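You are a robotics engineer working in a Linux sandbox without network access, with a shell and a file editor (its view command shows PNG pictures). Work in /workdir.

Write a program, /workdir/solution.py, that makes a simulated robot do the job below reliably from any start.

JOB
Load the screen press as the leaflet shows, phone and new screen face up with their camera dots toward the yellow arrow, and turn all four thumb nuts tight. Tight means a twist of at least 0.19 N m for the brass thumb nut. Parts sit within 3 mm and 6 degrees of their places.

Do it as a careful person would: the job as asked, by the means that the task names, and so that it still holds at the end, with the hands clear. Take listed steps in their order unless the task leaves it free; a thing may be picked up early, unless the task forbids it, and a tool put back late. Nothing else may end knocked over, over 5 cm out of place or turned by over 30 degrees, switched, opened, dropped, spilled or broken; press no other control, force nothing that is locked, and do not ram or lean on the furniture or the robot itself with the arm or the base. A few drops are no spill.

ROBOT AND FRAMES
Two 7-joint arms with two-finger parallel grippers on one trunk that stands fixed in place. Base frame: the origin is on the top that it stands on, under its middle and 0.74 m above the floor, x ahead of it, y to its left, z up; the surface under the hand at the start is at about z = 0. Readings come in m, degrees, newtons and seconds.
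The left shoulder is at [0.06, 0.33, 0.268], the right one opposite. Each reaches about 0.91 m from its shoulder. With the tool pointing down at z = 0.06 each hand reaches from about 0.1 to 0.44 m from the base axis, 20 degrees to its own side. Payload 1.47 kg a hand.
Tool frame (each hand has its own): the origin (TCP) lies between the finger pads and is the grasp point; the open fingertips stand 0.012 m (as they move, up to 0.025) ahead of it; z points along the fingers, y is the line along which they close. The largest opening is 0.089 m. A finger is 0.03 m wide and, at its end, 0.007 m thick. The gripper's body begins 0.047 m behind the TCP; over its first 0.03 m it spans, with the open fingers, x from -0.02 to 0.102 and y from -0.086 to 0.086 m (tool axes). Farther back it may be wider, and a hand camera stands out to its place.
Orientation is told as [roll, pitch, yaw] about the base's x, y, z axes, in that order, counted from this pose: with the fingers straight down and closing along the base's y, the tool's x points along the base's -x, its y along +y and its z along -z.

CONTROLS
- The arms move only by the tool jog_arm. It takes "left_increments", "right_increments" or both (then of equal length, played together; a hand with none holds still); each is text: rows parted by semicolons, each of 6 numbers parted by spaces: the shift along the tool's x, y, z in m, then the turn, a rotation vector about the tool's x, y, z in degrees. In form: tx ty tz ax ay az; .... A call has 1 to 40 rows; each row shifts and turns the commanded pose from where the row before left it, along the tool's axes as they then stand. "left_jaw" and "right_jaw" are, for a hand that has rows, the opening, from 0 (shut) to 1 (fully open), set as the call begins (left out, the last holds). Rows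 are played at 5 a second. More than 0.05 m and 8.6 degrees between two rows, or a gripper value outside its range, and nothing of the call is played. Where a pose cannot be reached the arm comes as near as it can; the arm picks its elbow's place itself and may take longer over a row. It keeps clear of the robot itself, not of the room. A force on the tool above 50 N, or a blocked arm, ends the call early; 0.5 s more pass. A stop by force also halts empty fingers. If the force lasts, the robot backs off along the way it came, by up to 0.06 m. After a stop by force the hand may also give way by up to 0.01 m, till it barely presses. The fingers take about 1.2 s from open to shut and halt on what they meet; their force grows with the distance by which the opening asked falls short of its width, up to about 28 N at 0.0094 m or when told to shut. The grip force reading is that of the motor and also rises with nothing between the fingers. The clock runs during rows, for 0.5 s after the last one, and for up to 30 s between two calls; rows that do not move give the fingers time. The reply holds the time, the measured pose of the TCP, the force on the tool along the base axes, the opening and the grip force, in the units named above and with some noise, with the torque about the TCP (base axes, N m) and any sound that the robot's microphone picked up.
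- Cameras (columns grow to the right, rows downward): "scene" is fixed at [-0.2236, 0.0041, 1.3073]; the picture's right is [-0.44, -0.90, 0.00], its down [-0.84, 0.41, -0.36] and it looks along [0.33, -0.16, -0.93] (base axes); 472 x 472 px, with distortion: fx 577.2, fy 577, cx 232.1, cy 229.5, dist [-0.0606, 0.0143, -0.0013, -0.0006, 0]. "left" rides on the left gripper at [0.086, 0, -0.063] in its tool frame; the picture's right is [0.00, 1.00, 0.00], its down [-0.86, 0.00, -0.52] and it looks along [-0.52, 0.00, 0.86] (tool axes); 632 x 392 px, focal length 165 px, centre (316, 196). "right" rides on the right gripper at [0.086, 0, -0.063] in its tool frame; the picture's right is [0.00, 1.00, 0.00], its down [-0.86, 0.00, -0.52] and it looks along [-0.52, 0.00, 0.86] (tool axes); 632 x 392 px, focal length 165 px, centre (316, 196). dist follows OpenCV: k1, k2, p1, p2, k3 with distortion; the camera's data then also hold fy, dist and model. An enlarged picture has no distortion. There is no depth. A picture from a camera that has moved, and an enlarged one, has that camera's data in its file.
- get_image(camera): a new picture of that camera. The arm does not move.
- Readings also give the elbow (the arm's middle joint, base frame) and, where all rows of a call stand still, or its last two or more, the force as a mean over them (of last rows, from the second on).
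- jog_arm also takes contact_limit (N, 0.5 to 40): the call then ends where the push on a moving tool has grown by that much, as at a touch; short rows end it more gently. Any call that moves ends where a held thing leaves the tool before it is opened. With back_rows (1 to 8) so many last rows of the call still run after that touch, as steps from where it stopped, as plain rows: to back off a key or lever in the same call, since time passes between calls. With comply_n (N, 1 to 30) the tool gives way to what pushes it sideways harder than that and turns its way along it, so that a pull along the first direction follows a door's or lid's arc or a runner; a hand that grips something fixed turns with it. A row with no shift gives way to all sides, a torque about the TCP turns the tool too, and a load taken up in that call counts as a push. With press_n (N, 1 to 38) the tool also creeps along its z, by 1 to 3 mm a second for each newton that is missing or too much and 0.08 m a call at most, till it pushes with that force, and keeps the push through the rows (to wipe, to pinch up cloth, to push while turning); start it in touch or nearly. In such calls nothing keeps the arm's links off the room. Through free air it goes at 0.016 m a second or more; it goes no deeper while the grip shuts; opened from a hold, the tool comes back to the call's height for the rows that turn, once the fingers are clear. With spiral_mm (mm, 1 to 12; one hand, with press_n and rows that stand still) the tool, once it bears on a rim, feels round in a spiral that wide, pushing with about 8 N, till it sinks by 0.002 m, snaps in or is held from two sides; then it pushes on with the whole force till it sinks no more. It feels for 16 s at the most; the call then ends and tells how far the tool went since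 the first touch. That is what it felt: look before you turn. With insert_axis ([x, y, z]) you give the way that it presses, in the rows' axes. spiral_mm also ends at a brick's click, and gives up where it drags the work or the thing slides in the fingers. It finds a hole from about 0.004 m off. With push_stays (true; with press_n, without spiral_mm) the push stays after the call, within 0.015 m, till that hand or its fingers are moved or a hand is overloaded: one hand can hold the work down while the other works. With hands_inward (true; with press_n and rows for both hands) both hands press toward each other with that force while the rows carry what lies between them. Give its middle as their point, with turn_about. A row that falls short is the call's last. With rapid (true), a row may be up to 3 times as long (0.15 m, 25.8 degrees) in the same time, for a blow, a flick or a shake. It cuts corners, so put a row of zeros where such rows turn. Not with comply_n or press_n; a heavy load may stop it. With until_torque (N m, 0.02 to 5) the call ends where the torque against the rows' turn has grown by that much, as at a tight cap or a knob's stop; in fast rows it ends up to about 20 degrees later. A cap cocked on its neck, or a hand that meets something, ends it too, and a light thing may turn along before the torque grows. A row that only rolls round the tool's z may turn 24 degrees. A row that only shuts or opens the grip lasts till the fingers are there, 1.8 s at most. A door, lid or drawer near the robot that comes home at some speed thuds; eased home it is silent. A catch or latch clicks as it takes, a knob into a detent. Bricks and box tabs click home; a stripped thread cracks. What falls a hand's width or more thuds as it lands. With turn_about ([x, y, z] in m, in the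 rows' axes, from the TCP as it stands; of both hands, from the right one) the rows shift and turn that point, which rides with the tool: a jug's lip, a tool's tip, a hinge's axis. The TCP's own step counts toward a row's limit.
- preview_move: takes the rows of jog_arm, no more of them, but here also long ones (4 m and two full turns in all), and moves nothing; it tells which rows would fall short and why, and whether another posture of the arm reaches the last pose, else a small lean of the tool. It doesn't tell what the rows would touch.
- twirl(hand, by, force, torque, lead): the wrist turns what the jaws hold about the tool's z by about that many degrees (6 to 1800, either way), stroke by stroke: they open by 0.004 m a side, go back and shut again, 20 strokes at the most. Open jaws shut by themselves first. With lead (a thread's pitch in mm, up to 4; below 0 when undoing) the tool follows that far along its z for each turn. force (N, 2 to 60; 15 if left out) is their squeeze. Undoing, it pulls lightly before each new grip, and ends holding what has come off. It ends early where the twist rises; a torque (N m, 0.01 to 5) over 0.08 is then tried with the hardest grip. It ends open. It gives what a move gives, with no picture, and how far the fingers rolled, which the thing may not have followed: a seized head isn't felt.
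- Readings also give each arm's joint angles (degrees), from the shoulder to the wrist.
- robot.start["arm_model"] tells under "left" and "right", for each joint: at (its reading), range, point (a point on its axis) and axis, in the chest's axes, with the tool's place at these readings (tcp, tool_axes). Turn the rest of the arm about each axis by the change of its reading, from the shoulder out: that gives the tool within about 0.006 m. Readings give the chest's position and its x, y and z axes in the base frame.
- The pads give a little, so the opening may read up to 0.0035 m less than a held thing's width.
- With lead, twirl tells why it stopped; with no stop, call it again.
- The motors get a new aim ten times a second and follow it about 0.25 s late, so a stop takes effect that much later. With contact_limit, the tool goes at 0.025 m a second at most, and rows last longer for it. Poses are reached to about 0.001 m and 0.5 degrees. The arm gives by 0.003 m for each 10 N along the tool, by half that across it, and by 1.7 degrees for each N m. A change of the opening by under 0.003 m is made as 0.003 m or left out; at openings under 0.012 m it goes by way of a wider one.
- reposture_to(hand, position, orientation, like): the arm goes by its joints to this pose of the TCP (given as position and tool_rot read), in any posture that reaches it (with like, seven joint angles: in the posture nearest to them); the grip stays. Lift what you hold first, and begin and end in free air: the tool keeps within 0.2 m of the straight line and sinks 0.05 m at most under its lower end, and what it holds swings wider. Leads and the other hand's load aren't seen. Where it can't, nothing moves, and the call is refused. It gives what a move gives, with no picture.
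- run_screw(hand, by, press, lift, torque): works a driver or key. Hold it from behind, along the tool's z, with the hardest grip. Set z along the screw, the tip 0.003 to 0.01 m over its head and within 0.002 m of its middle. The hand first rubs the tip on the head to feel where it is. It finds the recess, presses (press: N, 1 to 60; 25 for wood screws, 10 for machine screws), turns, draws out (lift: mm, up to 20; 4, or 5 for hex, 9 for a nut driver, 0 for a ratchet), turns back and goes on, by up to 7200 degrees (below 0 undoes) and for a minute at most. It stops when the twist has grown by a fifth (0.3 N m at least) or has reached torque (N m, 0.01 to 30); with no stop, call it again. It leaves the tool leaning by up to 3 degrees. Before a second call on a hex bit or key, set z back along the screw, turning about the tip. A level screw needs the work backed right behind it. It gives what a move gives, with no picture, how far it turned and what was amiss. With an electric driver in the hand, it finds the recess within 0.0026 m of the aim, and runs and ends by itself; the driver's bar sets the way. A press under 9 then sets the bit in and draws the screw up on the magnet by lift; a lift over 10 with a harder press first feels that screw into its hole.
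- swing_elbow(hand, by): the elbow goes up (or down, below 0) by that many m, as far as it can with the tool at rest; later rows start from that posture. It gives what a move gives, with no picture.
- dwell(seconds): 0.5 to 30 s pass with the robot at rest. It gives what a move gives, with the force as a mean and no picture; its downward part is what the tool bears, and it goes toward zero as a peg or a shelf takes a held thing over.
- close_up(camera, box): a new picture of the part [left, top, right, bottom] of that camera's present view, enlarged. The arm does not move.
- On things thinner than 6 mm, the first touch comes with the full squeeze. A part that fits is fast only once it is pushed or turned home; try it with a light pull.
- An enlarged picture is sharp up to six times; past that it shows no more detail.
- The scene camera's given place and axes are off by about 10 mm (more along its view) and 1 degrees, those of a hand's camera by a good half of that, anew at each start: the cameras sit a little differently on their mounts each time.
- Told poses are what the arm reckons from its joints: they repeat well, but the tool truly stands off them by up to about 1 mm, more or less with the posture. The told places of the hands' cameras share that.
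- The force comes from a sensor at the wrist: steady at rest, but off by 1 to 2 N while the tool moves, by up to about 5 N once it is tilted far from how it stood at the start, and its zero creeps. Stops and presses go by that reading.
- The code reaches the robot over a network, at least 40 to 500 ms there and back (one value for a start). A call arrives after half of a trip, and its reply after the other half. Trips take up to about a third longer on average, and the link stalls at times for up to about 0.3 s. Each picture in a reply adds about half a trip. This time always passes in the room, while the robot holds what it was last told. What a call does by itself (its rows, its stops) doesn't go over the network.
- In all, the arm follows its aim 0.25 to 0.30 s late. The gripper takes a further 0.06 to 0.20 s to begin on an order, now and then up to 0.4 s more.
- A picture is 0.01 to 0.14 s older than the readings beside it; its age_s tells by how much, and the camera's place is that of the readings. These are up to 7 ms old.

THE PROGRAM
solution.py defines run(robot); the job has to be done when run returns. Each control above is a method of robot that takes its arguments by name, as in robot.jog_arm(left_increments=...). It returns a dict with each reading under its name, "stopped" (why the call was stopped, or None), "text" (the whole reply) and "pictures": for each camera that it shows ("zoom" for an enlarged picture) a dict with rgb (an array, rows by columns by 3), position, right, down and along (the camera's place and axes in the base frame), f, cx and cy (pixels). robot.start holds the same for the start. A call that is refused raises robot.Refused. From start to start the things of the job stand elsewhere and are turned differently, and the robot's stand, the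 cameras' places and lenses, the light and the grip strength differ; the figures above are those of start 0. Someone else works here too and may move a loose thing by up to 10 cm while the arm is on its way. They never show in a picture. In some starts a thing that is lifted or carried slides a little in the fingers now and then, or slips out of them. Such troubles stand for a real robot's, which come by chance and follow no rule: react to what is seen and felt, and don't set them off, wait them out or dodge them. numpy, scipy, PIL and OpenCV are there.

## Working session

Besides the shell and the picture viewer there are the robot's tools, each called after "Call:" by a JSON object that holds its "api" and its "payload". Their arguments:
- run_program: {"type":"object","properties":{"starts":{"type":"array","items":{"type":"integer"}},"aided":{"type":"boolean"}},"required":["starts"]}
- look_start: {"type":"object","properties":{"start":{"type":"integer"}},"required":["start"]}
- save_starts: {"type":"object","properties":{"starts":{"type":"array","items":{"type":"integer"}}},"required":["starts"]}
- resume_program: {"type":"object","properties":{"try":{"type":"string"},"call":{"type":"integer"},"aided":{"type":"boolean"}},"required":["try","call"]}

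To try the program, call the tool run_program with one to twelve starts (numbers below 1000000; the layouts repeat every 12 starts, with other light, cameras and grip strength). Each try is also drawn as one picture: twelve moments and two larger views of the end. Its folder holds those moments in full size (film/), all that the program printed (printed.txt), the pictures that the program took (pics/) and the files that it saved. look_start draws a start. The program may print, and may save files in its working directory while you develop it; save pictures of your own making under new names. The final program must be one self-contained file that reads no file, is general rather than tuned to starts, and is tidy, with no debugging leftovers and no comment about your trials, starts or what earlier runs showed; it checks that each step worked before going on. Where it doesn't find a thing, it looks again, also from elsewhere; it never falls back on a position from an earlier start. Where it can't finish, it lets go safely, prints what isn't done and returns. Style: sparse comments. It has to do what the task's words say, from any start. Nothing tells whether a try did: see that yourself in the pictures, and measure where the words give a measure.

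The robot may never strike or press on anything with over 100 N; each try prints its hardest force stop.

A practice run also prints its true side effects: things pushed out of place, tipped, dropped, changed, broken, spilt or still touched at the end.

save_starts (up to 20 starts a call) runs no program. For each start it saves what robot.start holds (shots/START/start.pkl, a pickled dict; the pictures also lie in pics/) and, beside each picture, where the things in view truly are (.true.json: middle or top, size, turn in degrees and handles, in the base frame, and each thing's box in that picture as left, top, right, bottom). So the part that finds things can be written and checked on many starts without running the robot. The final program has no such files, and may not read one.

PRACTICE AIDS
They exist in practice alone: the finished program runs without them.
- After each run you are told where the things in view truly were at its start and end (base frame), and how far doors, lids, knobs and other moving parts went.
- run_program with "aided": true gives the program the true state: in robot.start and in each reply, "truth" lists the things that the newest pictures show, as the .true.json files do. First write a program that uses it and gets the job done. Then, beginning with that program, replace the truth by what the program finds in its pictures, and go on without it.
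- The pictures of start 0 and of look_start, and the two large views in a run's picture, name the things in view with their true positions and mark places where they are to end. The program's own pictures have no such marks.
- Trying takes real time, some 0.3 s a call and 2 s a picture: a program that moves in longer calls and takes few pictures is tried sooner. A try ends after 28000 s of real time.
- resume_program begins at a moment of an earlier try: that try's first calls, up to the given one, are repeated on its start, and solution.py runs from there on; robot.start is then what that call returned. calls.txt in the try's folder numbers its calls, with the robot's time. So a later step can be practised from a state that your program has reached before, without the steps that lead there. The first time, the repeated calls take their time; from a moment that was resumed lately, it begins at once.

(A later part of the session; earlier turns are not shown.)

```bash
cd /workdir && cat src/b_camera.py src/c_parts.py
```

```text
# ---------------------------------------------------------------- cameras

def picture_axes(picture):
    return Rotation.from_matrix(np.array([picture['right'], picture['down'], picture['along']], float).T).as_matrix()


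class Eye:
    """A hand's camera, with the correction (shift and turn) of its told place and of its colours."""

    def __init__(self, arm):
        picture = arm.robot.start['pictures'][arm.name]
        self.arm = arm
        self.size = np.array(picture['rgb'].shape[1::-1])
        self.f, self.centre = picture['f'], np.array([picture['cx'], picture['cy']])
        self.place = (picture['position'] - arm.p) @ arm.R
        self.axes = arm.R.T @ picture_axes(picture)
        self.offset = np.zeros(6)
        self.gains = np.ones(3, np.float32)

    def look(self, at=None, zoom=1.6):
        """An enlarged picture round a point, or of what lies under the camera."""
        arm, half = self.arm, self.size / zoom / 2
        middle = self.centre * [1, 0]
        if at is not None:
            d = ((at - arm.p) @ arm.R - self.place) @ self.axes - self.offset[:3]
            middle = self.centre + self.f * d[:2] / max(d[2], .01)
        middle = np.clip(middle, half, self.size - half)
        reply = arm.robot.close_up(camera=arm.name, box=np.r_[middle - half, middle + half].round(2).tolist())
        self.truth = reply.get('truth')  #DEV
        return View(reply['pictures']['zoom'], self)


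def balance(eye, views):
    """Set the camera's colours so that the bench is grey."""
    rgb = np.concatenate([view.rgb[::4, ::4].reshape(-1, 3) for view in views]) + 1.
    rgb = rgb[(rgb.min(1) > 35) & (rgb.max(1) < 230)]
    eye.gains = np.median(rgb.mean(1, keepdims=True) / rgb, 0).astype(np.float32)
    for view in views:
        view.__dict__.pop('tones', None)


class View:
    """A picture and the camera that took it."""

    def __init__(self, picture, eye):
        self.eye = eye
        self.rgb = picture['rgb']
        self.f, self.centre = picture['f'], np.array([picture['cx'], picture['cy']]) - .5
        self.told = np.array(picture['position'], float), picture_axes(picture)
        R = self.told[1] @ eye.axes.T
        self.tool, self.opening = Pose(self.told[0] - R @ eye.place, R), eye.arm.opening
        self.correct()
        keep(self)  #DEV

    def correct(self):
        (p, R), offset = self.told, self.eye.offset
        self.p, self.R = p + R @ offset[:3], R @ Rotation.from_rotvec(offset[3:]).as_matrix()
        return self

    def tones(self):
        """Lightness, red against green and yellow against blue, as logarithms, which shadows change little."""
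        logs = np.log(cv2.GaussianBlur(self.rgb * self.eye.gains, (0, 0), .7) + 8)
        return logs @ np.array([[1 / 3, 1, .5], [1 / 3, -1, .5], [1 / 3, 0, -1]], np.float32)

    def pixel(self, P):
        d = (P - self.p) @ self.R
        return self.centre + self.f * d[..., :2] / np.maximum(d[..., 2:], 1e-3)

    def point(self, uv, z):
        """Where the ray through a pixel meets the height z."""
        ray = np.concatenate([uv - self.centre, np.full_like(uv[..., :1], self.f)], -1) @ self.R.T
        return self.p + ray * (z - self.p[2]) / np.minimum(ray[..., 2:], -1e-3)

    def grain(self, P):
        """The size of a pixel at a point."""
        return (P - self.p) @ self.R[:, 2] / self.f

    def sees(self, P):
        """Whether points are in the picture and not behind the gripper."""
        uv = self.pixel(P)
        seen = ((uv > 2) & (uv < np.array(self.rgb.shape[1::-1]) - 3)).all(-1)
        (p, R), opening = self.tool, self.opening
        camera, d = (self.p - p) @ R, (P - self.p) @ R
        for x in (.016, 0, -.016):
            share = (x - camera[0]) / np.minimum(d[..., 0], -1e-6)
            y, z = np.abs(camera[1] + share * d[..., 1]) - opening / 2, camera[2] + share * d[..., 2] - tip_depth(opening)
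            seen &= ~((share < 1) & (z < .001) & ((y > .0005) & (y < .009 - .5 * z) | (z < -.055)))
        return seen

    def sample(self, uv):
        grid = uv.reshape(len(uv), -1, 2).astype(np.float32)
        return cv2.remap(self.tones, grid, None, cv2.INTER_LINEAR, borderMode=cv2.BORDER_REPLICATE).reshape(*uv.shape[:-1], 3)


# ---------------------------------------------------------------- shapes and their outlines

def circle(radius, z=0., count=24):
    return np.array([radius * level(360 * k / count) + z * UP for k in range(count)])


def solid(*profile):
    return np.concatenate([circle(radius, z) for radius, z in profile])


def slab(length, width, corner, *heights):
    rim = [corner * level(a) + np.sign(level(quarter + 45)) * [length / 2 - corner, width / 2 - corner, 0]
           for quarter in range(0, 360, 90) for a in range(quarter, quarter + 91, 30)]
    return np.concatenate([rim + z * UP for z in heights])


class Kind:
    """A sort of part. Its hull is round its middle, with z up; `hue` is its angle in the plane of the tones."""

    def __init__(self, name, count, hull, hue=None, rest=0., label=None):
        self.name, self.count, self.hull, self.hue, self.rest, self.label = name, count, hull, hue, rest, label
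        self.length, self.width, self.height = np.ptp(hull, axis=0)
        self.round, self.rests = self.length < 1.1 * self.width, (rest,) if rest else (0, TRAY)
        self.tint = None if hue is None else np.r_[0, level(hue)[:2]]


def sheet(name, height, hue=None, label=None):
    return Kind(name, 1, slab(.124, .058, .008, -height / 2, height / 2), hue, RISER, label)


RED, ORANGE, YELLOW = 35, 60, 84
LIGHT = np.array([1., 0, 0])
TRAY, RISER, BED = .005, .013, .016
CAMERA_DOT = circle(.0046) + [.0517, 0, 0]
PEG = Kind('red peg', 4, solid((.003, -.0155), (.004, -.0145), (.004, .0105), (.0022, .0155)), RED)
SLEEVE = Kind('white sleeve', 4, solid((.007, -.0125), (.007, .0125)))
NUT = Kind('thumb nut', 4, solid((.006, -.0065), (.0132, -.0025), (.0132, .0065)), 77)
TOKEN = Kind('job token', 1, solid((.013, -.0025), (.013, .0025)), ORANGE, RISER)
BAR = Kind('cross bar', 2, slab(.118, .018, .003, -.004, .004), -178, RISER)
MAT = sheet('bed mat', .003, -127)
PHONE = sheet('phone', .008, label=(-.049, 0, ORANGE))
SCREEN = sheet('new screen', .002, label=(.054, -.019, RED))
PAD = sheet('cushion pad', .004, YELLOW)
PLATE = sheet('pressure plate', .008)
RING = Kind('ring', 4, circle(.0062), RED)
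SHEETS, GREY_SHEETS = (MAT, PHONE, SCREEN, PAD, PLATE), (PHONE, SCREEN, PLATE)
KINDS = *SHEETS, BAR, PEG, SLEEVE, NUT, TOKEN


class Part:
    """A part at a pose. A vague one has to be looked at closely before its pose is trusted."""

    def __init__(self, kind, p, R=np.eye(3), vague=False):
        self.kind, self.p, self.R, self.vague = kind, np.array(p, float), R, vague
        self.match, self.tries = 0., 0

    def at(self, P):
        return self.p + np.asarray(P) @ self.R.T

    def within(self, frame):
        """This part, given in the frame of another part or of a tool, in the base frame."""
        return Part(self.kind, frame.p + frame.R @ self.p, frame.R @ self.R)

    def seen_from(self, frame):
        return Part(self.kind, (self.p - frame.p) @ frame.R, frame.R.T @ self.R)

    @property
    def upright(self):
        return self.R[2, 2] > .7

    @property
    def tilted(self):
        return self.R[2, 2] < .9992

    @property
    def toppled(self):
        return self.kind.round and not self.upright

    @property
    def astray(self):
        """Whether it lies otherwise than parts are laid out."""
        return self.tilted or min(abs(self.foot - rest) for rest in self.kind.rests) > .0022

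    @property
    def foot(self):
        return self.at(self.kind.hull)[:, 2].min()

    def edges(self):
        """Convex sets of points whose outline shows, each with the tones that fall across it (None for any)."""
        kind, top = self.kind, math.copysign(self.kind.height / 2, self.R[2, 2])
        if kind is SLEEVE and abs(self.R[2, 2]) > .5:
            return [(kind.hull, None), (circle(.007, top), None), (circle(.0035, top), None)]
        if kind is NUT and abs(self.R[2, 2]) > .7:
            return [(kind.hull, kind.tint), (circle(.003, top), -LIGHT)]
        rim = kind.hull[kind.hull[:, 2] > 0] if kind in (PHONE, PLATE) else kind.hull
        return [(rim, kind.tint)] + [(CAMERA_DOT + kind.height / 2 * UP, LIGHT)] * bool(kind.label)

    def distance(self, P):
        kind = self.kind
        d = (P - self.p) @ self.R - (kind.hull[:, 2].max() - kind.height / 2) * UP
        if kind.round:
            return post_distance(np.abs(d), np.zeros(2), kind.width / 2, kind.height / 2)
        return box_distance(d, 0, np.array([kind.length, kind.width, kind.height]) / 2)

    def covers(self, other):
        """Whether the two would take the same place on the bench."""
        return any((a.distance(b.at(np.r_[b.kind.hull * .7, np.zeros((1, 3))]) * [1, 1, 0] + a.p * UP) < 1e-6).any()
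                   for a, b in ((self, other), (other, self)))


def is_near(part, target):
    """Whether a part sits well within the bounds of its place."""
    turned = min(angle_of(part.R @ turn(UP, a) @ target.R.T) for a in (0, 180 * (not part.kind.label)))
    return np.linalg.norm(part.p - target.p) < .0025 and (part.upright if part.kind.round else turned < 3.5)


def outline(view, P, count):
    """Points spread along the outline of a convex body, and its outward directions in the picture."""
    order = cv2.convexHull(view.pixel(P).astype(np.float32), returnPoints=False)[:, 0]
    P = P[np.r_[order, order[0]]]
    sides = np.diff(view.pixel(P), axis=0) + 1e-9
    run = np.r_[0, np.cumsum(np.linalg.norm(sides, axis=1))]
    at = (np.arange(count) + .5) / count * run[-1]
    points = np.stack([np.interp(at, run, column) for column in P.T], 1)
    outward = unit(sides[np.searchsorted(run, at) - 1][:, ::-1] * [1, -1])
    seen = view.sees(points)
    return points[seen], outward[seen]


def seek_edges(view, points, swell, outward, tint, reach):
    """How far along each direction the clearest edge lies, in pixels, and the height of its step."""
    grain = np.median(view.grain(points))
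    blur, reach = max(1., .0002 / grain), max(2., reach / grain)
    t = np.arange(-int(2 * reach + 6 * blur), int(2 * reach + 6 * blur) + 1) / 2
    tones = view.sample(view.pixel(points)[:, None] + (t[:, None] + swell) * outward[:, None])
    steps = -gaussian_filter1d(tones, 2 * blur, axis=1, order=1) * 7 * blur
    steps = np.linalg.norm(steps, axis=2) if tint is None else steps @ tint
    peaks = np.zeros_like(steps)
    peaks[:, 1:-1] = (steps[:, 1:-1] > steps[:, :-2]) & (steps[:, 1:-1] >= steps[:, 2:])
    merit = peaks * np.clip(steps, 0, .8) * np.clip(1.3 - (t / reach) ** 2, 0, None)
    k, row = merit[:, 1:-1].argmax(1) + 1, np.arange(len(points))
    a, b, c = steps[row, k - 1], steps[row, k], steps[row, k + 1]
    return t[k] + np.clip((a - c) / np.minimum(a - 2 * b + c, -1e-9), -1, 1) / 4, b * (merit[row, k] > 0)


STANDING = (.01, .01, .003, 0, 0, .2)


def fit(part, views, reach=.004, freedom=STANDING, axes=np.eye(3)):
    """The part moved onto its edges. `freedom` tells how far it may shift along and turn about `axes`."""
    loops = list(itertools.product(views, part.edges()))
    scales = np.r_[freedom, np.full(len(loops), .25)]
    x, fitted = np.zeros(len(scales)), Part(part.kind, part.p, part.R)
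    for share in (1, .7, .4, .25, .25):
        rows = []
        for k, (view, (points, tint)) in enumerate(loops):
            points, outward = outline(view, fitted.at(points), 48)
            if len(points) < 6:
                continue
            swell = x[6 + k] * scales[6 + k]
            miss, step = seek_edges(view, points, swell, outward, tint, reach * share)
            ways = [np.broadcast_to(a, points.shape) for a in axes.T] + [np.cross(a, points - fitted.p) for a in axes.T]
            slopes = ((view.pixel(points + 1e-5 * np.array(ways)) - view.pixel(points)) * outward).sum(2).T * 1e5
            slack = np.maximum(.8, .0003 / view.grain(points))
            rows.append(np.c_[miss / slack, step, np.c_[slopes, np.eye(len(loops))[[k] * len(points)]] / slack[:, None]])
        if not rows:
            return fitted
        rows = np.concatenate(rows)
        miss, step, J, change = rows[:, 0], rows[:, 1], rows[:, 2:] * scales, np.zeros(len(x))
        for width in (8, 4, 2, 1.5, 1.5):
            weight = np.clip(step / .3, 0, 1) / (1 + ((miss - J @ change) / width) ** 2) ** 2
            change = np.linalg.solve(J.T * weight @ J + np.eye(len(x)), J.T * weight @ miss - x)
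        x += change
        fitted.p = part.p + axes @ (x * scales)[:3]
        fitted.R = Rotation.from_rotvec(axes @ (x * scales)[3:6]).as_matrix() @ part.R
    support = np.clip(step / .2 - .25, 0, 1) * np.exp(-((miss - J @ change) / 1.5) ** 2)
    fitted.match = support.sum() / max(len(support), .75 * 48 * len(loops))
    return fitted


def has_hue(tones, hue, least=.55):
    along, across = np.moveaxis(tones[..., 1:] @ turn(UP, hue)[:2, :2], -1, 0)
    return (along > least) & (np.abs(across) < .16 * along + .02)


def blobs(view, hue, z, least=.55):
    """Middle, length, width and heading of the patches of a hue, taken to lie at the height z."""
    mask = has_hue(view.tones, hue, least).astype(np.uint8)
    for contour in cv2.findContours(mask, cv2.RETR_EXTERNAL, cv2.CHAIN_APPROX_NONE)[0]:
        if len(contour) > 7:
            P = view.point(contour[:, 0].astype(float), z)
            middle, sides, angle = cv2.minAreaRect(P[:, :2].astype(np.float32) * 1000)
            yield np.r_[np.array(middle) / 1000, z], max(sides) / 1000, min(sides) / 1000, angle + 90 * (sides[1] > sides[0])


# ---------------------------------------------------------------- the press

HOLES = np.array([[-.0665, -.018, 0], [-.026, -.0335, 0], [.026, .0335, 0], [.0665, .018, 0]])
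STUDS = np.array([[-.045, -.049, 0], [.045, -.049, 0], [-.045, .049, 0], [.045, .049, 0]])
STUD_TOP = .0625
PIN = np.array([-.08, .042, 0])
ARROW = np.array([.079, -.01, 0])
PRESS = Kind('press', 1, slab(.19, .13, .008, -BED, 0))
STUD = Kind('stud', 4, solid((.003, BED - STUD_TOP), (.003, STUD_TOP - BED)))


def find_press(view):
    """The press, told by its four red rings and its yellow arrow, with the rings found; or None."""
    rings = np.array([p for p, length, _, _ in blobs(view, RED, BED, .22) if .008 < length < .022])
    best = None
    for a, b in itertools.permutations(rings, 2):
        scale = np.linalg.norm(a - b) / np.linalg.norm(HOLES[0] - HOLES[3])
        if abs(scale - 1) < .25:
            press = Part(PRESS, (a + b) / 2, turn(UP, heading(a - b) - heading(HOLES[0])))
            misses = np.linalg.norm(press.at(scale * HOLES)[:, None] - rings, axis=2)
            arrow = has_hue(view.sample(view.pixel(press.at(scale * ARROW + circle(.003, count=8)))), YELLOW - 3, .3)
            press.match = np.exp(-(misses.min(1) / .005) ** 2).mean()
            if arrow.mean() > .5 and press.match > (.7 if best is None else best[0].match):
                best = press, rings[misses.argmin(1)]
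    return best


def find_ring(view, p):
    return fit(Part(RING, p), [view], .0012, (.003, .003, 0, 0, 0, 0))


def calibrate(eye, views):
    """Correct the camera from views of the press; returns the press as this arm's joints tell its place."""
    found = [(view, *press) for view, press in zip(views, map(find_press, views)) if press]
    if len(found) < 3:
        raise Trouble('the %s camera does not make out the press' % eye.arm.name)
    sightings = [(view, hole, view.pixel(ring)) for view, _, rings in found for hole, ring in zip(HOLES, rings)]
    guess = found[0][1]

    def placed(x):
        eye.offset = x[:6]
        for view in views:
            view.correct()
        return Part(PRESS, guess.p + [x[6], x[7], 0], Rotation.from_rotvec(x[8:]).as_matrix() @ guess.R)

    def misses(x):
        press = placed(x)
        return np.concatenate([(view.pixel(press.at(hole)) - uv) / .4 for view, hole, uv in sightings]
                              + [x[:3] / .015, x[3:6] / .02, x[8:10] / .003])

    x = least_squares(misses, np.r_[eye.offset, np.zeros(5)], x_scale=.001, loss='soft_l1').x
    rings = [(view, hole, find_ring(view, placed(x).at(hole))) for view in views for hole in HOLES]
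    sightings = [(view, hole, view.pixel(ring.p)) for view, hole, ring in rings if ring.match > .6]
    if len(sightings) < 12:
        raise Trouble('the views of the press disagree')
    x = least_squares(misses, x, x_scale=.001, loss='soft_l1').x
    press = placed(x)
    log('calibrated', eye.arm.name, len(sightings), (x[:3] * 1e3).round(1), np.degrees(x[3:6]).round(2), press.p, round(heading(press.R[:, 0]), 2), np.degrees(x[8:10]).round(2), 'rms', (misses(x)[:-8].std() * .4).round(2))  #DEV
    calibrate.res = [(hole, view.point(uv, press.at(hole)[2]) - press.at(hole)) for view, hole, uv in sightings]  #DEV
    return Part(PRESS, press.p, turn(UP, heading(press.R[:, 0])))


class Marks:
    """The lettering and the arrow on the press, by which it can be found when its holes are covered."""
    BOXES = np.array([[[-.092, -.058], [-.077, .02]], [[.069, -.028], [.094, .008]]])
    CELL = .0004

    def __init__(self, press, views):
        self.patches = []
        for box in self.BOXES:
            seen = np.array([self.flat(view, press, box, 0, 1) for view in views])
            seen -= seen.mean((1, 2), keepdims=True)
            self.patches.append(np.median(seen / (seen.std((1, 2), keepdims=True) + .01), 0))

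    def flat(self, view, press, box, reach, step):
        x, y = (low + self.CELL * step * np.arange(-reach, (high - low) / self.CELL / step + reach - .001) for low, high in box.T)
        P = press.at(np.dstack([*np.meshgrid(x, y, indexing='ij'), np.zeros((len(x), len(y)))]))
        return cv2.GaussianBlur(view.sample(view.pixel(P))[..., 0], (0, 0), 1.2 / step ** .5)

    def scores(self, view, press, mark, reach, step=1):
        """How well a mark fits, for shifts of the press by up to `reach` cells each way."""
        light = self.flat(view, press, self.BOXES[mark], reach, step)
        light += np.random.default_rng(0).normal(0, .02, light.shape)
        return cv2.matchTemplate(light, self.patches[mark][::step, ::step].copy(), cv2.TM_CCOEFF_NORMED)

    def middle(self, press, mark):
        return press.at(np.r_[self.BOXES[mark].mean(0), 0])

    def confirm(self, view, press, mark):
        scores = self.scores(view, press, mark, 12)
        log('   mark', mark, (np.array(np.unravel_index(scores.argmax(), scores.shape)) - 12) * .4, scores.max().round(2))  #DEV
        return scores[8:-8, 8:-8].max() > max(.58, scores.max() - .01)

    def locate(self, views, press):
        """The press, sought round a guess; its match is that of the less clear mark."""
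        for reach, step, angles in (110, 3, np.arange(-90, 90, 2)), (8, 1, np.arange(-2.4, 2.5, .2)):
            found = []
            for angle in angles:
                turned = Part(PRESS, press.p, press.R @ turn(UP, angle))
                both = np.array([np.max([self.scores(view, turned, mark, reach, step) for view in views], 0) for mark in (0, 1)])
                k = np.unravel_index(both.sum(0).argmax(), both.shape[1:])
                turned.p, turned.match = turned.at(np.r_[np.array(k) - reach, 0] * step * self.CELL), both[:, k[0], k[1]].min()
                found.append((both[:, k[0], k[1]].sum(), turned))
            press = max(found, key=lambda pair: pair[0])[1]
        return press
```

```bash
cd /workdir && cat src/d_find.py
```

```text
# ---------------------------------------------------------------- finding things

class Plan:
    """A picture laid flat at the height z, in which the outlines of flat shapes are sought."""

    def __init__(self, view, z, cell, reach=.33):
        x, y = (np.arange(c - reach, c + reach, cell) for c in view.p[:2])
        self.P = np.dstack([*np.meshgrid(x, y, indexing='ij'), np.full((len(x), len(y)), z)])
        self.cell, self.seen = cell, view.sees(self.P)
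        tones = cv2.GaussianBlur(view.sample(view.pixel(self.P)), (0, 0), .6)
        self.slopes = [g * self.seen[..., None] * 3 for g in np.gradient(tones, axis=(0, 1))]

    def edge(self, outward, signed):
        """How clear an edge across this direction is; a signed one has to be lighter inside."""
        (x, y), (a, b) = self.slopes, outward[:2].astype(np.float32)
        if signed:
            return np.clip((-(x[..., 0] * a + y[..., 0] * b) - .5 * np.abs(x[..., 0] * b - y[..., 0] * a)) / .4, -1, 1)
        along, across = (np.sqrt(np.einsum('ijk,ijk->ij', g, g)) for g in (x * a + y * b, x * b - y * a))
        return np.clip((along - across) / .2, 0, 1)

    def score(self, sides, signed):
        """For each place, the mean clearness along sides given as (points, outward direction)."""
        total = np.zeros(self.seen.shape, np.float32)
        for points, outward in sides:
            edge = self.edge(outward, signed)
            for i, j in np.rint(points[:, :2] / self.cell).astype(int):
                total += np.roll(edge, (-i, -j), (0, 1))
        return total / sum(len(points) for points, _ in sides)

    def peaks(self, score, least, apart):
        tops = (score >= cv2.dilate(score, np.ones((int(apart / self.cell) * 2 + 1,) * 2))) & (score > least) & self.seen
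        return sorted(zip(*np.nonzero(tops)), key=lambda k: -score[k])

    def rectangles(self, length, width, signed, step, least):
        """Middle and heading of each likely rectangle."""
        scores = []
        for angle in range(0, 180, step):
            along, across = level(angle), level(angle + 90)
            spread = np.linspace(-.38, .38, 9)[:, None]
            sides = [(s * width / 2 * across + spread * length * along, s * across) for s in (-1, 1)]
            sides += [(s * length / 2 * along + spread[::2] * width * across, s * along) for s in (-1, 1)]
            scores.append(self.score(sides if signed else [(np.r_[a[0], b[0]], a[1]) for a, b in (sides[:2], sides[2:])], signed))
        return [(self.P[k], step * np.argmax([score[k] for score in scores]))
                for k in self.peaks(np.max(scores, 0), least, width / 8)[:24]]

    def washers(self, outer, inner):
        ways = circle(1, count=12)
        sides = [(np.array([outer * way, -inner * way]), way) for way in ways]
        return [self.P[k] for k in self.peaks(self.score(sides, True), .4, outer)[:12]]


def standing(kind, p, angle=0):
    return Part(kind, np.r_[p[:2], kind.rest + kind.height / 2], turn(UP, angle))


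def face(view, part):
    """Tones from all over a part."""
    kind = part.kind
    P = part.at(np.concatenate([kind.hull[::3] * share for share in (.3, .55, .8)]))
    return view.sample(view.pixel(P[view.sees(P)])) if view.sees(P).any() else np.zeros((1, 3))


def shows_label(view, part):
    x, y, hue = part.kind.label
    P = part.at(np.r_[circle(.002), circle(.004)] + [x, y, part.kind.height / 2])
    return has_hue(view.sample(view.pixel(P)), hue, .25).mean() > .35


def looks_right(view, part):
    """Whether the colours inside a part's outline are those of its kind."""
    kind, tones = part.kind, face(view, part)
    if kind.hue is not None:
        return has_hue(tones, kind.hue, .55 if kind is NUT else .45).mean() > .5
    if (np.linalg.norm(tones[:, 1:], axis=1) < .27).mean() < .7:
        return False
    if kind is PLATE:
        return not any(shows_label(view, Part(other, part.p, part.R @ turn(UP, a))) for other in (PHONE, SCREEN) for a in (0, 180))
    return kind is SLEEVE or shows_label(view, part)


def is_shown(target, views):
    """Whether the views show a part at a pose."""
    seen = fit(target, views, .004, (.003, .003, .0005 if len(views) == 1 else .0025, 0, 0, .05))
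    log('  check', target.kind.name, ((seen.p - target.p) * 1e3).round(1), round(angle_of(seen.R @ target.R.T), 1), round(seen.match, 2), looks_right(views[-1], seen))  #DEV
    return (seen.match > (.5 if target.kind is SLEEVE else .3) and is_near(seen, target)
            and any(looks_right(view, seen) for view in views))


def peg_shows(peg, views):
    """Whether the tip of a peg stands out of its hole."""
    tip = peg.at(np.outer(np.linspace(.009, .0135, 4), UP))
    log('  peg', [(round(heading(view.p - peg.p)), has_hue(view.sample(view.pixel(tip)), RED, .45).sum()) for view in views])  #DEV
    return any(has_hue(view.sample(view.pixel(tip)), RED, .45).all() for view in views
               if np.linalg.norm((view.p - peg.p)[:2]) > .4 * (view.p - peg.p)[2])


def guesses(view, kinds):
    """Rough poses of parts that stand as they are laid out."""
    for kind in kinds:
        if kind.hue is not None:
            for p, length, width, angle in blobs(view, kind.hue, kind.rest + kind.height / 2):
                if .5 * kind.length < length < 1.4 * kind.length + 1.5 * kind.height and width > .35 * kind.width:
                    yield standing(kind, p, angle)
    if SLEEVE in kinds:
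        yield from (standing(SLEEVE, p) for p in Plan(view, SLEEVE.height, .0012).washers(.007, .0035))
    yield from sheet_guesses(view, [kind for kind in kinds if kind in GREY_SHEETS], .018, .5)


def sheet_guesses(view, kinds, z, least):
    for p, angle in Plan(view, z, .002).rectangles(.124, .058, False, 3, least) if kinds else ():
        yield from (standing(kind, p, angle + a) for kind in kinds for a in (0, 180) if kind.label or not a)


def resting(part, view, foot):
    """A part moved along the line of sight till its foot is at some height."""
    return Part(part.kind, view.point(view.pixel(part.p), part.p[2] + foot - part.foot), part.R)


def best_of(parts):
    return max(parts, key=lambda part: part.match)


def refine(part, views, reach):
    """The part fitted to several views at once, on whichever support suits them best."""
    return best_of(fit(resting(part, views[0], foot), views, reach, (.004, .004, .0005, 0, 0, .1)) for foot in part.kind.rests)


def in_sight(view, part, room, known):
    ray = view.point(view.pixel(part.p) + np.zeros((16, 1)), np.linspace(part.p[2], CLUTTER, 16)[:, None])
    return (view.sees(part.at(part.kind.hull[::5])).mean() > .7 and room.shows(view.p, part.p)
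            and trunk_distance(part.p * [1, 1, 0]) > .004
            and all(other.distance(ray).min() > 0 for other in known))


def recognise(views, room, kinds, known):
    """The parts of these kinds that the views show as they are laid out, beside the known ones."""
    rough = []
    for view in views:
        for guess in guesses(view, kinds):
            if in_sight(view, guess, room, known) and (guess.kind.hue is not None or looks_right(view, guess)):
                part = fit(guess, [view], .004, (.006, .006, .002, 0, 0, .2))
                if part.match > .5 and looks_right(view, part):
                    rough.append((part, view))
    fine = []
    for part, view in sorted(rough, key=lambda pair: -pair[0].match):
        if not any(other.kind is part.kind and np.linalg.norm(other.p - part.p) < .003 for other in fine):
            others = [v for v in views if v is not view and in_sight(v, part, room, known)]
            others.sort(key=lambda v: np.linalg.norm(v.p - part.p))
            fine.append(best_of([refine(part, [view, other], .004) for other in others[:2]] or [refine(part, [view], .003)]))
    chosen = []
    for part in sorted(fine, key=lambda p: p.kind.round + .3 * (p.kind is PLATE) - p.match):
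        spare = part.kind.round or sum(other.kind is part.kind for other in chosen) < part.kind.count
        if spare and part.match > .5 and not any(part.covers(other) for other in chosen + known):
            chosen.append(part)
    return chosen


def fallen_sheets(views, kind, near, reach):
    """Poses of a sheet that has no colour to be told by, at any height and somewhat tilted."""
    rough = []
    for view, z in itertools.product(views, (.006, .02, .04)):
        for guess in sheet_guesses(view, [kind], z, .4):
            guess.p[2] = z - kind.height / 2
            if np.abs(guess.p - near)[:2].max() < reach and looks_right(view, guess):
                rough.append((fit(guess, [view], .008, (.008, .008, .008, .15, .15, .1)), view))
    spots = []
    for part, view in sorted(rough, key=lambda pair: -pair[0].match):
        if part.match > .45 and looks_right(view, part) and sum(np.linalg.norm((part.p - p)[:2]) < .015 for p in spots) < 2:
            spots.append(part.p)
            part = best_of(fit(resting(part, view, foot), views, .008, (.008, .008, .008, .15, .15, .1))
                           for foot in (part.foot, *np.arange(0, .05, .008)))
            part = fit(part, views, .003, (.004, .004, .004, .15, .15, .1))
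            flat = fit(Part(kind, part.p, turn(UP, heading(part.R[:, 0]))), views, .003, (.004, .004, .004, 0, 0, .1))
            if looks_right(view, part) and part.foot > -.004:
                yield part if part.tilted and part.match > flat.match + .02 else flat


class Silhouettes:
    """A search for parts of one kind in any pose, by how well their outlines enclose their colour in several views."""
    WAYS = circle(1, count=12)[:, :2].astype(np.float32)

    def __init__(self, views, kind):
        self.views, self.kind, self.random = views, kind, np.random.default_rng()
        self.hull = kind.hull[::2] if kind.round else kind.hull[np.arange(32) % 4 % 3 == 0]
        self.masks = [self.mask(view) for view in views]
        self.leaning = np.array([1, 1, 0] if kind is not BAR else [0, 1, 0])

    def mask(self, view):
        """For each pixel 1 where it has the part's colour, -1 where it has not, and 0 where that cannot be told."""
        light = view.tones[..., 0]
        if self.kind is SLEEVE:
            size = int(.03 / view.grain(view.point(view.centre, 0))) * 2 + 1
            ground = cv2.medianBlur((light * 40).astype(np.uint8), min(size, 201)) / 40
            mask = np.clip((light - ground - .2) / .1, -1, 1 - 2 * (np.linalg.norm(view.tones[..., 1:], axis=2) > .25))
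        else:
            mask = np.where(has_hue(view.tones, self.kind.hue, .45), 1, -1 * (view.rgb.min(2) < 240))
        return (mask * view.sees(view.point(np.dstack(np.indices(light.shape)[::-1]) + 0., .01))).astype(np.float32)

    def scores(self, P, R, margin):
        total, corners = np.zeros(len(P)), P[:, None] + self.hull @ R.transpose(0, 2, 1)
        for view, mask in zip(self.views, self.masks):
            uv = view.pixel(corners).astype(np.float32)
            uv = np.take_along_axis(uv, (uv @ self.WAYS.T).argmax(1)[..., None], 1)
            sides = np.roll(uv, -1, 1) - uv
            lengths = np.linalg.norm(sides, axis=2) + 1e-6
            outward = (sides[..., ::-1] * [1, -1] * (margin / view.grain(P)[:, None] / lengths)[..., None]).astype(np.float32)
            inside, outside = (sum(cv2.remap(mask, uv + t * sides + s * outward, None, cv2.INTER_LINEAR)
                                   for t in (.12, .37, .63, .88)) / 4 for s in (-1, 1))
            total += ((.65 * inside - .35 * outside) * lengths).sum(1) / lengths.sum(1)
        return total / len(self.views) + 50 * np.minimum(corners[..., 2].min(1) + .002, 0)

    def seeds(self, near, reach):
        """Random places round a point that have the part's colour in two views."""
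        P = self.random.uniform([-reach, -reach, .002], [reach, reach, .062], (800, 1000, 3)) + near * [1, 1, 0]
        votes = sum(cv2.remap(cv2.blur(mask, (5, 5)), view.pixel(P).astype(np.float32), None, cv2.INTER_NEAREST) > 0
                    for view, mask in zip(self.views, self.masks))
        P = self.random.permutation(np.repeat(P[votes >= (2 if len(self.views) > 2 else 1)], 8, 0))
        return P[:9000 if self.kind.round else 30000]

    def climb(self, P, R, tilting):
        """The best pose near some seeds, by ever finer random steps."""
        size, random = self.kind.width ** .5 * .03, self.random
        for step in .7 ** np.arange(8):
            chosen, steps = np.arange(300) % len(P), random.uniform(0, step, (300, 1)) * (np.arange(300)[:, None] >= len(P))
            spins = random.normal(0, .3, (300, 3)) * steps
            P = P[chosen] + random.normal(0, size, (300, 3)) * [1, 1, 2] * steps
            R = (Rotation.from_rotvec(spins * UP).as_matrix() @ R[chosen]
                 @ Rotation.from_rotvec(spins * self.leaning * tilting).as_matrix())
            best = np.argsort(-self.scores(P, R, .0008 + size * step / 2))[:10]
            P, R = P[best], R[best]
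        flipped = R[0, 2, 2] < 0 and self.kind not in (PEG, NUT)
        return Part(self.kind, P[0], R[0] @ turn([1, 0, 0], 180 * flipped))

    def settle(self, part, tilting):
        """A pose fitted to the edges. Plain attitudes and the usual supports are given the benefit of the doubt."""
        axes = turn(UP, heading(part.R[:, 0]))
        part = fit(part, self.views, .003, (.003, .003, .005, *self.leaning[:2] * .15 * tilting, .1), axes)
        foot = min((0, TRAY, RISER, BED), key=lambda z: abs(z - part.foot))
        supported = abs(foot - part.foot) < .002 and not tilting
        if supported:
            part = fit(Part(part.kind, part.p + (foot - part.foot) * UP, part.R), self.views, .002, (.002, .002, 0, 0, 0, .05))
        doubt = .04 * tilting + .03 * (not supported) + .12 * (part.kind is PEG and part.R[2, 2] < -.7)
        part.match = .6 * part.match + .4 * self.scores(part.p[None], part.R[None], .001)[0] - doubt
        return part

    def parts(self, near, reach):
        """The best pose at each likely spot."""
        kind, P, random = self.kind, self.seeds(near, reach), self.random
        if not len(P):
            return
        plain = (0, 90, 180) if kind in (PEG, NUT) else (0, 90) if kind.round else (0,)
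        tilts = [np.zeros((len(P), 2)) + [tilt, 0] for tilt in plain]
        tilts.append(random.uniform(0, [180, 0], (len(P), 2)) if kind.round
                     else random.normal(0, [12, 35] if kind is not BAR else [20, 0], (len(P), 2)))
        R = [Rotation.from_euler('ZYX', np.c_[random.uniform(0, 360, len(P)), some], degrees=True).as_matrix() for some in tilts]
        scores = np.array([self.scores(P, some, .0008 + kind.width ** .5 * .015) for some in R]) + .3
        for _ in range(10):
            if scores.max() < .45:
                return
            close = np.linalg.norm(P - P[scores.max(0).argmax()], axis=1) < max(.013, kind.length / 4)
            part = best_of(self.settle(self.climb(P[k], R[n][k], n == len(plain)), n == len(plain))
                           for n, k in enumerate(np.argsort(-scores * close)[:, :10]))
            scores[:, close | (part.distance(P) < .003)] = 0
            yield part


def find_fallen(views, kind, near, reach):
    """Poses of parts of one kind round a point, however they lie; the clearest first."""
    found = fallen_sheets(views, kind, near, reach) if kind in GREY_SHEETS else Silhouettes(views, kind).parts(near, reach)
    return sorted(found, key=lambda part: -part.match)


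def find_leaflet(views):
    """The middle of the leaflet's foot, and the heading that faces it; or None."""
    half, found = Room.LEAFLET_WIDTH / 2, []
    rise = Room.LEAFLET_HEIGHT / 2 / math.sin(math.radians(Room.LEAFLET_SLOPE))
    card = Kind('leaflet', 1, slab(2 * rise, 2 * half, .001, 0))
    card.tint = LIGHT
    for view in views:
        plan = Plan(view, 0, .003, .55)
        for angle in range(-16, 17, 2):
            ahead, side = level(angle), level(angle + 90)
            score = plan.score([(np.linspace(-half, half, 60)[:, None] * side, -ahead)], True)
            R = turn(UP, angle) @ turn([0, 1, 0], -Room.LEAFLET_SLOPE)
            found += [(score[k], Part(card, plan.P[k] + rise * R[:, 0], R)) for k in plan.peaks(score, .55, .03)[:1]]
    found = [fit(part, views, .015, (.02, .02, 0, 0, 0, .05)) for _, part in sorted(found, key=lambda f: -f[0])[:4]]
    best = max(found, key=lambda part: part.match, default=None)
    log('leaflet', best and (best.at([-rise, 0, 0]), heading(best.R[:, 0]), best.match))  #DEV
    find_leaflet.best = best  #DEV
    if best and best.match > .25:
        return best.at([-rise, 0, 0]), heading(best.R[:, 0]), half
```

```bash
cd /workdir && sed -n 1,380p src/e_job.py
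```

```text
# ---------------------------------------------------------------- grips

Approach = collections.namedtuple('Approach', 'arm p R opening q')
BITE = {PEG: .015, SLEEVE: .014, NUT: .005}
SMALL_LEANS, LARGE_LEANS, RIGHTING_LEAN = (5, -5, 9, -9), (20, -20, 28, -30, -42, -55), -57


def grip_pose(part, side, lean):
    """The tool's pose for gripping a part across its width."""
    kind, R = part.kind, tool_axes(side, lean)
    corner = .012 * np.clip(lean / 35, -1, 1) if abs(lean) > 10 else .007 * (kind is SLEEVE and part.upright)
    if not kind.round:
        R = Rotation.align_vectors(part.R[:, 2], UP)[0].as_matrix() @ R
    if part.upright:
        aim = part.at([0, 0, BITE.get(kind, min(.001, kind.height - .0037)) - kind.height / 2])
    else:
        aim = part.at([0, 0, max(0, .021 - kind.height / 2) * (lean == RIGHTING_LEAN and kind is not NUT)])
        aim[2] = part.foot + .3 * kind.width - .004
    p = aim - R @ [corner, 0, tip_depth(kind.width)]
    lowest = (p + finger_points(kind.width) @ R.T)[:, 2].min()
    return Pose(p + max(0, TRAY * (part.foot > TRAY / 2) + .001 - lowest) * UP, R)


def hover_over(p, R):
    """Where the tool waits for a pose: a little above it, and from there back along the fingers."""
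    near = p + .025 * UP
    return near + R[:, 2] * (max(HOVER, p[2] + .055) - near[2]) / R[2, 2]


def finger_room(pose, opening, parts):
    P = pose.p + np.r_[finger_points(opening), body_points(opening)] @ pose.R.T
    return min([part.distance(P).min() for part in parts if np.linalg.norm(part.p - pose.p) < .25], default=1.)


def zoom_for(kind, near):
    return (3.6 if near else 2.4) if kind.round else (1.2 if near else 1.7)


class Hand(Arm):
    """An arm with its camera, its own measure of the press, and the part that it holds, in the tool's frame."""

    def __init__(self, robot, name, room):
        super().__init__(robot, name, room)
        self.eye = Eye(self)
        self.usual, self.unusual = (PLAIN, FOLDED) if name == 'left' else (FOLDED, PLAIN)
        self.press = self.marks = self.held = self.first_sight = None

    def hold(self, part):
        self.held = part
        self.load = np.empty((0, 3)) if part is None else part.at(part.kind.hull[::3])

    def approach(self, pose, opening, wrists):
        """The way down to a pose; or None."""
        p, R = pose
        q = self.posture([Pose(at, R) for at in (hover_over(p, R), p + .025 * UP, p)], wrists, opening)
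        return None if q is None else Approach(self, p, R, opening, q)

    def effort(self, pose):
        """A cost for rolling far, and for coming near the end of the last joint."""
        joint = wrap(self.last_joint(self.polar(pose)))
        return abs(joint - self.q[6]) / 200 + max(0, abs(joint) - 90) / 50

    def second_sight(self, at, zoom):
        """A view with the hand rolled aside, if there is room for that."""
        start, toward = self.polar(self.pose), np.copysign(1, self.q[6]) * SENSE[self.name]
        for roll in toward * np.array([80, -80, 50, -50]):
            stops = [start, start + [0, 0, 0, roll, 0, 0]]
            gaps = self.gaps(stops)
            if gaps.min() > min(.006, gaps[0] - .001) and self.can_follow(*self.path(stops, 3)):
                self.roll(-roll)
                return [self.eye.look(at, zoom)]
        return []

    def sight_held(self):
        """The held part as the camera shows it now, in the tool's frame."""
        kind = self.held.kind
        view = self.eye.look(self.held.within(self).p, zoom_for(kind, True))
        guess = self.held.within(view.tool)
        seen = max((fit(Part(kind, guess.p - sag * UP, guess.R), [view], reach, (.004, .0008, .004, 0, .04, .01), self.R)
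                    for reach, sag in ((.003, 0), (.003, .003), (.003, .006), (.009, 0))), key=lambda part: part.match)
        held = seen.seen_from(view.tool)
        held.match = seen.match
        log('   held', ((held.p - self.held.p) * 1e3).round(1), Rotation.from_matrix(held.R @ self.held.R.T).as_rotvec(degrees=True).round(1), round(held.match, 2), self.opening)  #DEV
        KEPT[-1]['held'] = (self.held.kind.name, self.held.p, self.held.R)  #DEV
        return held

    def grips_still(self):
        self.rest()
        return self.opening > self.held.kind.width - .0037

    def has_slid(self):
        """Compare a flat part with its first sight, and allow for a slide along its length."""
        if self.held.kind.round:
            return False
        before, now = self.first_sight, self.sight_held()
        shift = (now.p - before.p) @ self.held.R[:, 0]
        if min(now.match, before.match) < .55 or abs(shift) < .002:
            return False
        log('SLID', (shift * 1e3).round(1))  #DEV
        self.hold(Part(now.kind, self.held.at([shift, 0, 0]), self.held.R))
        self.first_sight = now
        return True

    def feel_down(self, p, R, force=3):
        """Go toward a pose; tells whether something was met on the way."""
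        return bool(self.move(p, R, contact_limit=force, rest=0))

    def rise(self):
        """Leave the parts below by the way of the approach, first drawing a load away from what overhangs it."""
        if self.p[2] > HOVER - .005:
            return
        p, R = self.p + .007 * UP, self.R
        if self.held and not self.held.kind.round:
            def room(shift):
                path = np.linspace(p + shift, hover_over(p + shift, R), 12)
                return min(self.distance(path[:, None] + self.load @ R.T).min(), .008)

            shift = max((d * level(heading(R[:, 0])) for d in (0, .01, -.01, .02, -.02, .03, -.03)), key=room)
            if shift.any():
                self.move(p, R)
                self.move(p + shift, R, contact_limit=5)
        near, top = self.p + .025 * UP, hover_over(self.p, R)
        places = [self.p + .008 * UP, *np.linspace(near, top, int(np.linalg.norm(top - near) / .03) + 2)]
        if self.follow(places, [R] * len(places))['stopped']:
            raise Trouble(self.reply['stopped'])

    def release(self, opening):
        self.grip(opening)
        self.hold(None)
        self.rise()


# ---------------------------------------------------------------- the job

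def places():
    """Where the parts belong, in the frame of the press and in the order of the leaflet."""
    yield from (Part(PEG, hole + (PEG.height / 2 - .01) * UP) for hole in HOLES)
    top = 0
    for kind in SHEETS:
        yield Part(kind, (top + kind.height / 2) * UP)
        top += kind.height
    yield from (Part(SLEEVE, stud + SLEEVE.height / 2 * UP) for stud in STUDS)
    yield from (Part(BAR, [x, 0, top + BAR.height / 2], turn(UP, 90)) for x in STUDS[:2, 0])
    yield from (Part(NUT, stud + (top + BAR.height + NUT.height / 2) * UP) for stud in STUDS)
    yield Part(TOKEN, PIN + TOKEN.height / 2 * UP)


OUTLOOKS = {'left': [(.28, -.08), (.28, .14), (.13, .12)],
            'right': [(.36, -.54), (.19, -.52), (.28, -.27), (.13, -.16)]}
GUIDE_TOPS = {PEG: BED, TOKEN: BED + .012, SLEEVE: STUD_TOP, BAR: STUD_TOP, NUT: STUD_TOP}
TWIST, THREAD, SLIDE = .27, .006, .007


class Job:
    def __init__(self, robot):
        self.robot, self.room = robot, Room()
        self.left, self.right = self.arms = [Hand(robot, name, self.room) for name in SHOULDER]
        self.left.other, self.right.other = self.right, self.left
        self.places, self.fitted = list(places()), []
        self.loose, self.rests, self.failed, self.overview = [], [], [], []
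        self.last, self.in_doubt = np.array([.3, -.5, 0]), False

    @property
    def todo(self):
        return [place for place in self.places if place not in self.fitted]

    @property
    def nearest(self):
        """The hand that is nearer to the press."""
        return min(self.arms, key=lambda arm: np.linalg.norm(arm.p - arm.press.p))

    def fixtures(self, arm):
        return [arm.press] + [part.within(arm.press) for part in [Part(STUD, stud) for stud in STUDS] + self.fitted]

    # -------- looking round

    def survey(self):
        first = [View(self.robot.start['pictures'][arm.name], arm.eye) for arm in self.arms]
        self.room.leaflet = find_leaflet(first)
        for arm in self.arms:
            TAG[0] = 'survey'  #DEV
            views = [view for x, y in OUTLOOKS[arm.name] for view in self.look_from(arm, [x, y, .2], 0)]
            balance(arm.eye, views)
            self.overview += views
            self.measure_press(arm)
        for view in first + self.overview:
            view.correct()
        self.room.leaflet = find_leaflet(first)
        self.rests = [part for part in self.note(self.overview, KINDS) if not part.kind.round]
        return True

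    def look_from(self, arm, p, side, at=None, zoom=1.6):
        pose = Pose(np.array(p, float), tool_axes(side))
        q = arm.posture([pose], arm.usual)
        if q is not None:
            arm.other.park()
            with contextlib.suppress(Unreachable):
                arm.travel(pose, q)
                return [arm.eye.look(at, zoom)]
        return []

    def measure_press(self, arm):
        found = [pair[0] for pair in map(find_press, self.overview) if pair]
        press = arm.other.press or max(found, key=lambda part: part.match, default=None)
        if press is None:
            raise Trouble('the press is not to be seen')
        views, first = [], round((heading(arm.R[:, 0]) + SENSE[arm.name] * arm.q[6]) / 45)
        TAG[0] = 'press'  #DEV
        for count, k in enumerate(range(first - 4, first + 4)):
            aside = .04 * level(135 * k + 45)
            for shift in aside, -aside, .05 * level(-60 * SENSE[arm.name]):
                if len(views) <= count:
                    views += self.look_from(arm, press.p + shift + (.105 + .04 * (k % 2)) * UP, 45 * k, press.p, 1.8)
        arm.press = calibrate(arm.eye, views)
        arm.marks = Marks(arm.press, views)

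    def press_stands(self, arm):
        """Whether one of the marks on the press is seen where it should be."""
        camera = arm.p + arm.R @ arm.eye.place
        TAG[0] = 'mark'  #DEV
        for mark in sorted((0, 1), key=lambda mark: np.linalg.norm(arm.marks.middle(arm.press, mark) - camera)):
            if arm.marks.confirm(arm.eye.look(arm.marks.middle(arm.press, mark), 2.8), arm.press, mark):
                return True
        return False

    def find_press_again(self, arm):
        """Look at the press from several sides, and follow it if it has moved."""
        old = guess = arm.press
        TAG[0] = 'again'  #DEV
        for sides in (0, 180), (30, 150, 210, -30), (0, 180, 90, -90):
            views = [view for side in heading(guess.R[:, 0]) + np.array(sides)
                     for view in self.look_from(arm, guess.p + .15 * UP, side, guess.p + .06 * level(side), 1.7)]
            new = arm.marks.locate(views, guess) if views else Part(PRESS, guess.p, guess.R)
            log('PRESS', new.p, round(heading(new.R[:, 0]), 1), round(new.match, 2), len(views))  #DEV
            if new.match > .7:
                if np.abs(new.at(STUDS) - old.at(STUDS)).max() > .0012:
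                    for hand in self.arms:
                        hand.press = hand.press.seen_from(old).within(new)
                return
            guess = new if new.match > .4 else guess
        raise Trouble('the press cannot be made out')

    def note(self, views, kinds, astray=False):
        """Bring the list of loose parts up to date from these views; returns the parts seen."""
        found = recognise(views, self.room, kinds, self.fixtures(views[0].eye.arm), astray)
        found = [new for new in found if not any(new.clashes(old) for old in self.loose
                                                 if old.kind is not new.kind and not old.kind.round)]
        self.loose = found + [old for old in self.loose if not any(old.clashes(new) for new in found)]
        return found

    def look_round(self, arm, p, side, height, offsets):
        """A view of a point from one side, with the hand at the first of some offsets that it can take."""
        for offset in offsets:
            view = self.look_from(arm, np.r_[p[:2], height] + offset * level(side), side, p)
            if view:
                return view
        return []

    def look_for(self, kind, p):
        """Look at a patch of the bench from three sides; tells whether that turned up one more part of a kind."""
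        arm = self.left if p[1] > -.1 else self.right
        known = sum(part.kind is kind for part in self.loose)
        TAG[0] = 'search ' + kind.name  #DEV
        views = [view for side in heading(p - SHOULDER[arm.name]) + np.array([180, 70, -70])
                 for view in self.look_round(arm, p * [1, 1, 0], side, .18, (-.06, -.01, -.11, .04))]
        if views:
            log('  found', [(part.p.round(3), part.R[:, 2].round(2), round(part.match, 2)) for part in  #DEV
            self.note(views, [kind], True)
            ], 'call', CALLS[0])  #DEV
        return sum(part.kind is kind for part in self.loose) > known

    def search(self, kind):
        """Look over the bench for a missing part, beginning where one was last seen."""
        spots = [np.array([x, y, 0]) for x in (.03, .2, .37) for y in np.arange(-.68, .3, .15)]
        spots.sort(key=lambda p: np.linalg.norm((p - self.last)[:2]))
        if not any(self.look_for(kind, p) for p in [self.last] + spots):
            raise Hopeless('no %s is to be found' % kind.name)

    # -------- planning

    def has_failed(self, arm, pose):
        return any(way.arm is arm and np.linalg.norm(way.p - pose.p) < .012 and angle_of(way.R.T @ pose.R) < width
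                   for way, width in self.failed)

    def placings(self, arm, held, target, others, wrists):
        """The ways to bring a held part to a pose, those with most room for the fingers first."""
        kind, options = held.kind, []
        for angle in range(0, 360, 10 if kind.round else 360 if kind.label else 180):
            R = turn(UP, angle) @ target.R @ held.R.T
            pose = Pose(target.p - R @ held.p, R)
            gap = min(finger_room(pose, kind.width + slack, others) for slack in (0, .005))
            if gap > .0008 and R[2, 2] < -.4:
                options.append((arm.effort(pose) - min(gap, .007) * 1000, len(options), pose))
        for _, _, pose in sorted(options):
            way = not self.has_failed(arm, pose) and arm.approach(pose, kind.width + .005, wrists)
            if way:
                yield way

    def seatings(self, arm, held, place):
        target = place.within(arm.press)
        if place.kind is NUT:
            target.p[2] += THREAD
        others = [part for part in self.fixtures(arm)[1:] if place.kind.round or part.kind.round]
        if abs(held.R[2, 2]) > .97:
            yield from self.placings(arm, held, target, others, arm.usual)

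    def grips(self, arm, part, leans, wrists):
        """The ways to grip a part, the better ones first."""
        kind, options = part.kind, []
        others = [other for other in self.loose + self.fixtures(arm) if other is not part]
        if not kind.round:
            others = [other for other in others if other.kind.round or not other.covers(part)]
        axis = heading(part.R[:, 0 if part.upright else 2])
        for side, lean in itertools.product(range(0, 360, 15) if kind.round and part.upright else (axis, axis + 180), leans):
            pose = grip_pose(part, side, lean)
            gap, slack = max((min(finger_room(pose, kind.width + slack, others), slack / 2), slack) for slack in (.013, .008))
            if gap > (-.002 if part.astray else .0025):
                options.append((abs(lean) / 10 - gap * 1000 + arm.effort(pose), len(options), pose, kind.width + slack))
        for _, _, pose, opening in sorted(options):
            way = not self.has_failed(arm, pose) and arm.approach(pose, opening, wrists)
            if way:
                yield way

    def grip_plans(self, part, place):
        """The ways to grip a part: first those by which it can go straight to its place, or can be stood up."""
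        arms = sorted(self.arms, key=lambda arm: np.linalg.norm(part.p - SHOULDER[arm.name]) + .05 * (arm is self.right))
        choices = [(arm, arm.usual) for arm in arms] + [(arms[0], arms[0].unusual)]
        for leans, (arm, wrists) in itertools.product([(0,), SMALL_LEANS] if part.upright else [(RIGHTING_LEAN,)], choices):
            for way in itertools.islice(self.grips(arm, part, leans, wrists), 8):
                held = part.seen_from(way)
                if any(self.seatings(arm, held, place) if place and part.upright else self.set_downs(arm, held, True)):
                    yield way
        for arm, wrists in choices + [(arms[1], arms[1].unusual)]:
            yield from self.grips(arm, part, (0,) + SMALL_LEANS[2:] + LARGE_LEANS, wrists)

    def reach(self, ways, what):
        """Go above the first of some ways that the robot can take."""
        for way in itertools.islice(ways, 40):
            arm = way.arm
            arm.other.park()
            if arm.held is None and abs(arm.jaw - way.opening) > .002:
                arm.grip(way.opening)
            try:
                arm.travel(Pose(hover_over(way.p, way.R), way.R), way.q, [way.p + .025 * UP, way.p])
                return way
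            except Unreachable:
                self.failed.append((way, 6))
        raise Unreachable('there is no way to ' + what)

    # -------- picking up

    def examine(self, arm, part):
        """Look at a part from two sides; returns it as now seen, and the views."""
        kind = part.kind
        TAG[0] = 'hover ' + kind.name  #DEV
        views = [arm.eye.look(part.p, zoom_for(kind, False))] + arm.second_sight(part.p, zoom_for(kind, False))
        self.loose.remove(part)
        self.note(views, {place.kind for place in self.todo if place.kind.round or place.kind is kind})
        found = [new for new in self.loose if new.kind is kind and new.covers(part)]
        if part.astray or not found:
            again = refine(part, views, .005, True)
            if again.match > max([.55] + [new.match for new in found]) and looks_right(views[0], again):
                self.loose = [again] + [other for other in self.loose if other not in found]
                found = [again]
        if not found:
            raise Trouble('the %s is not where it was' % kind.name)
        found[0].tries = part.tries
        return found[0], views

    def pick(self, part, place):
        """Take a part up; returns the hand that holds it."""
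        kind, seen_by = part.kind, None
        self.last, part.tries = part.p, part.tries + 1
        log(kind.name, part.p.round(3), part.R[:, 2].round(2), round(part.match, 2), 'call', CALLS[0])  #DEV
        for _ in range(4):
            way = self.reach(self.grip_plans(part, place), 'grip the ' + kind.name)
            if way.arm is seen_by:
                break
```

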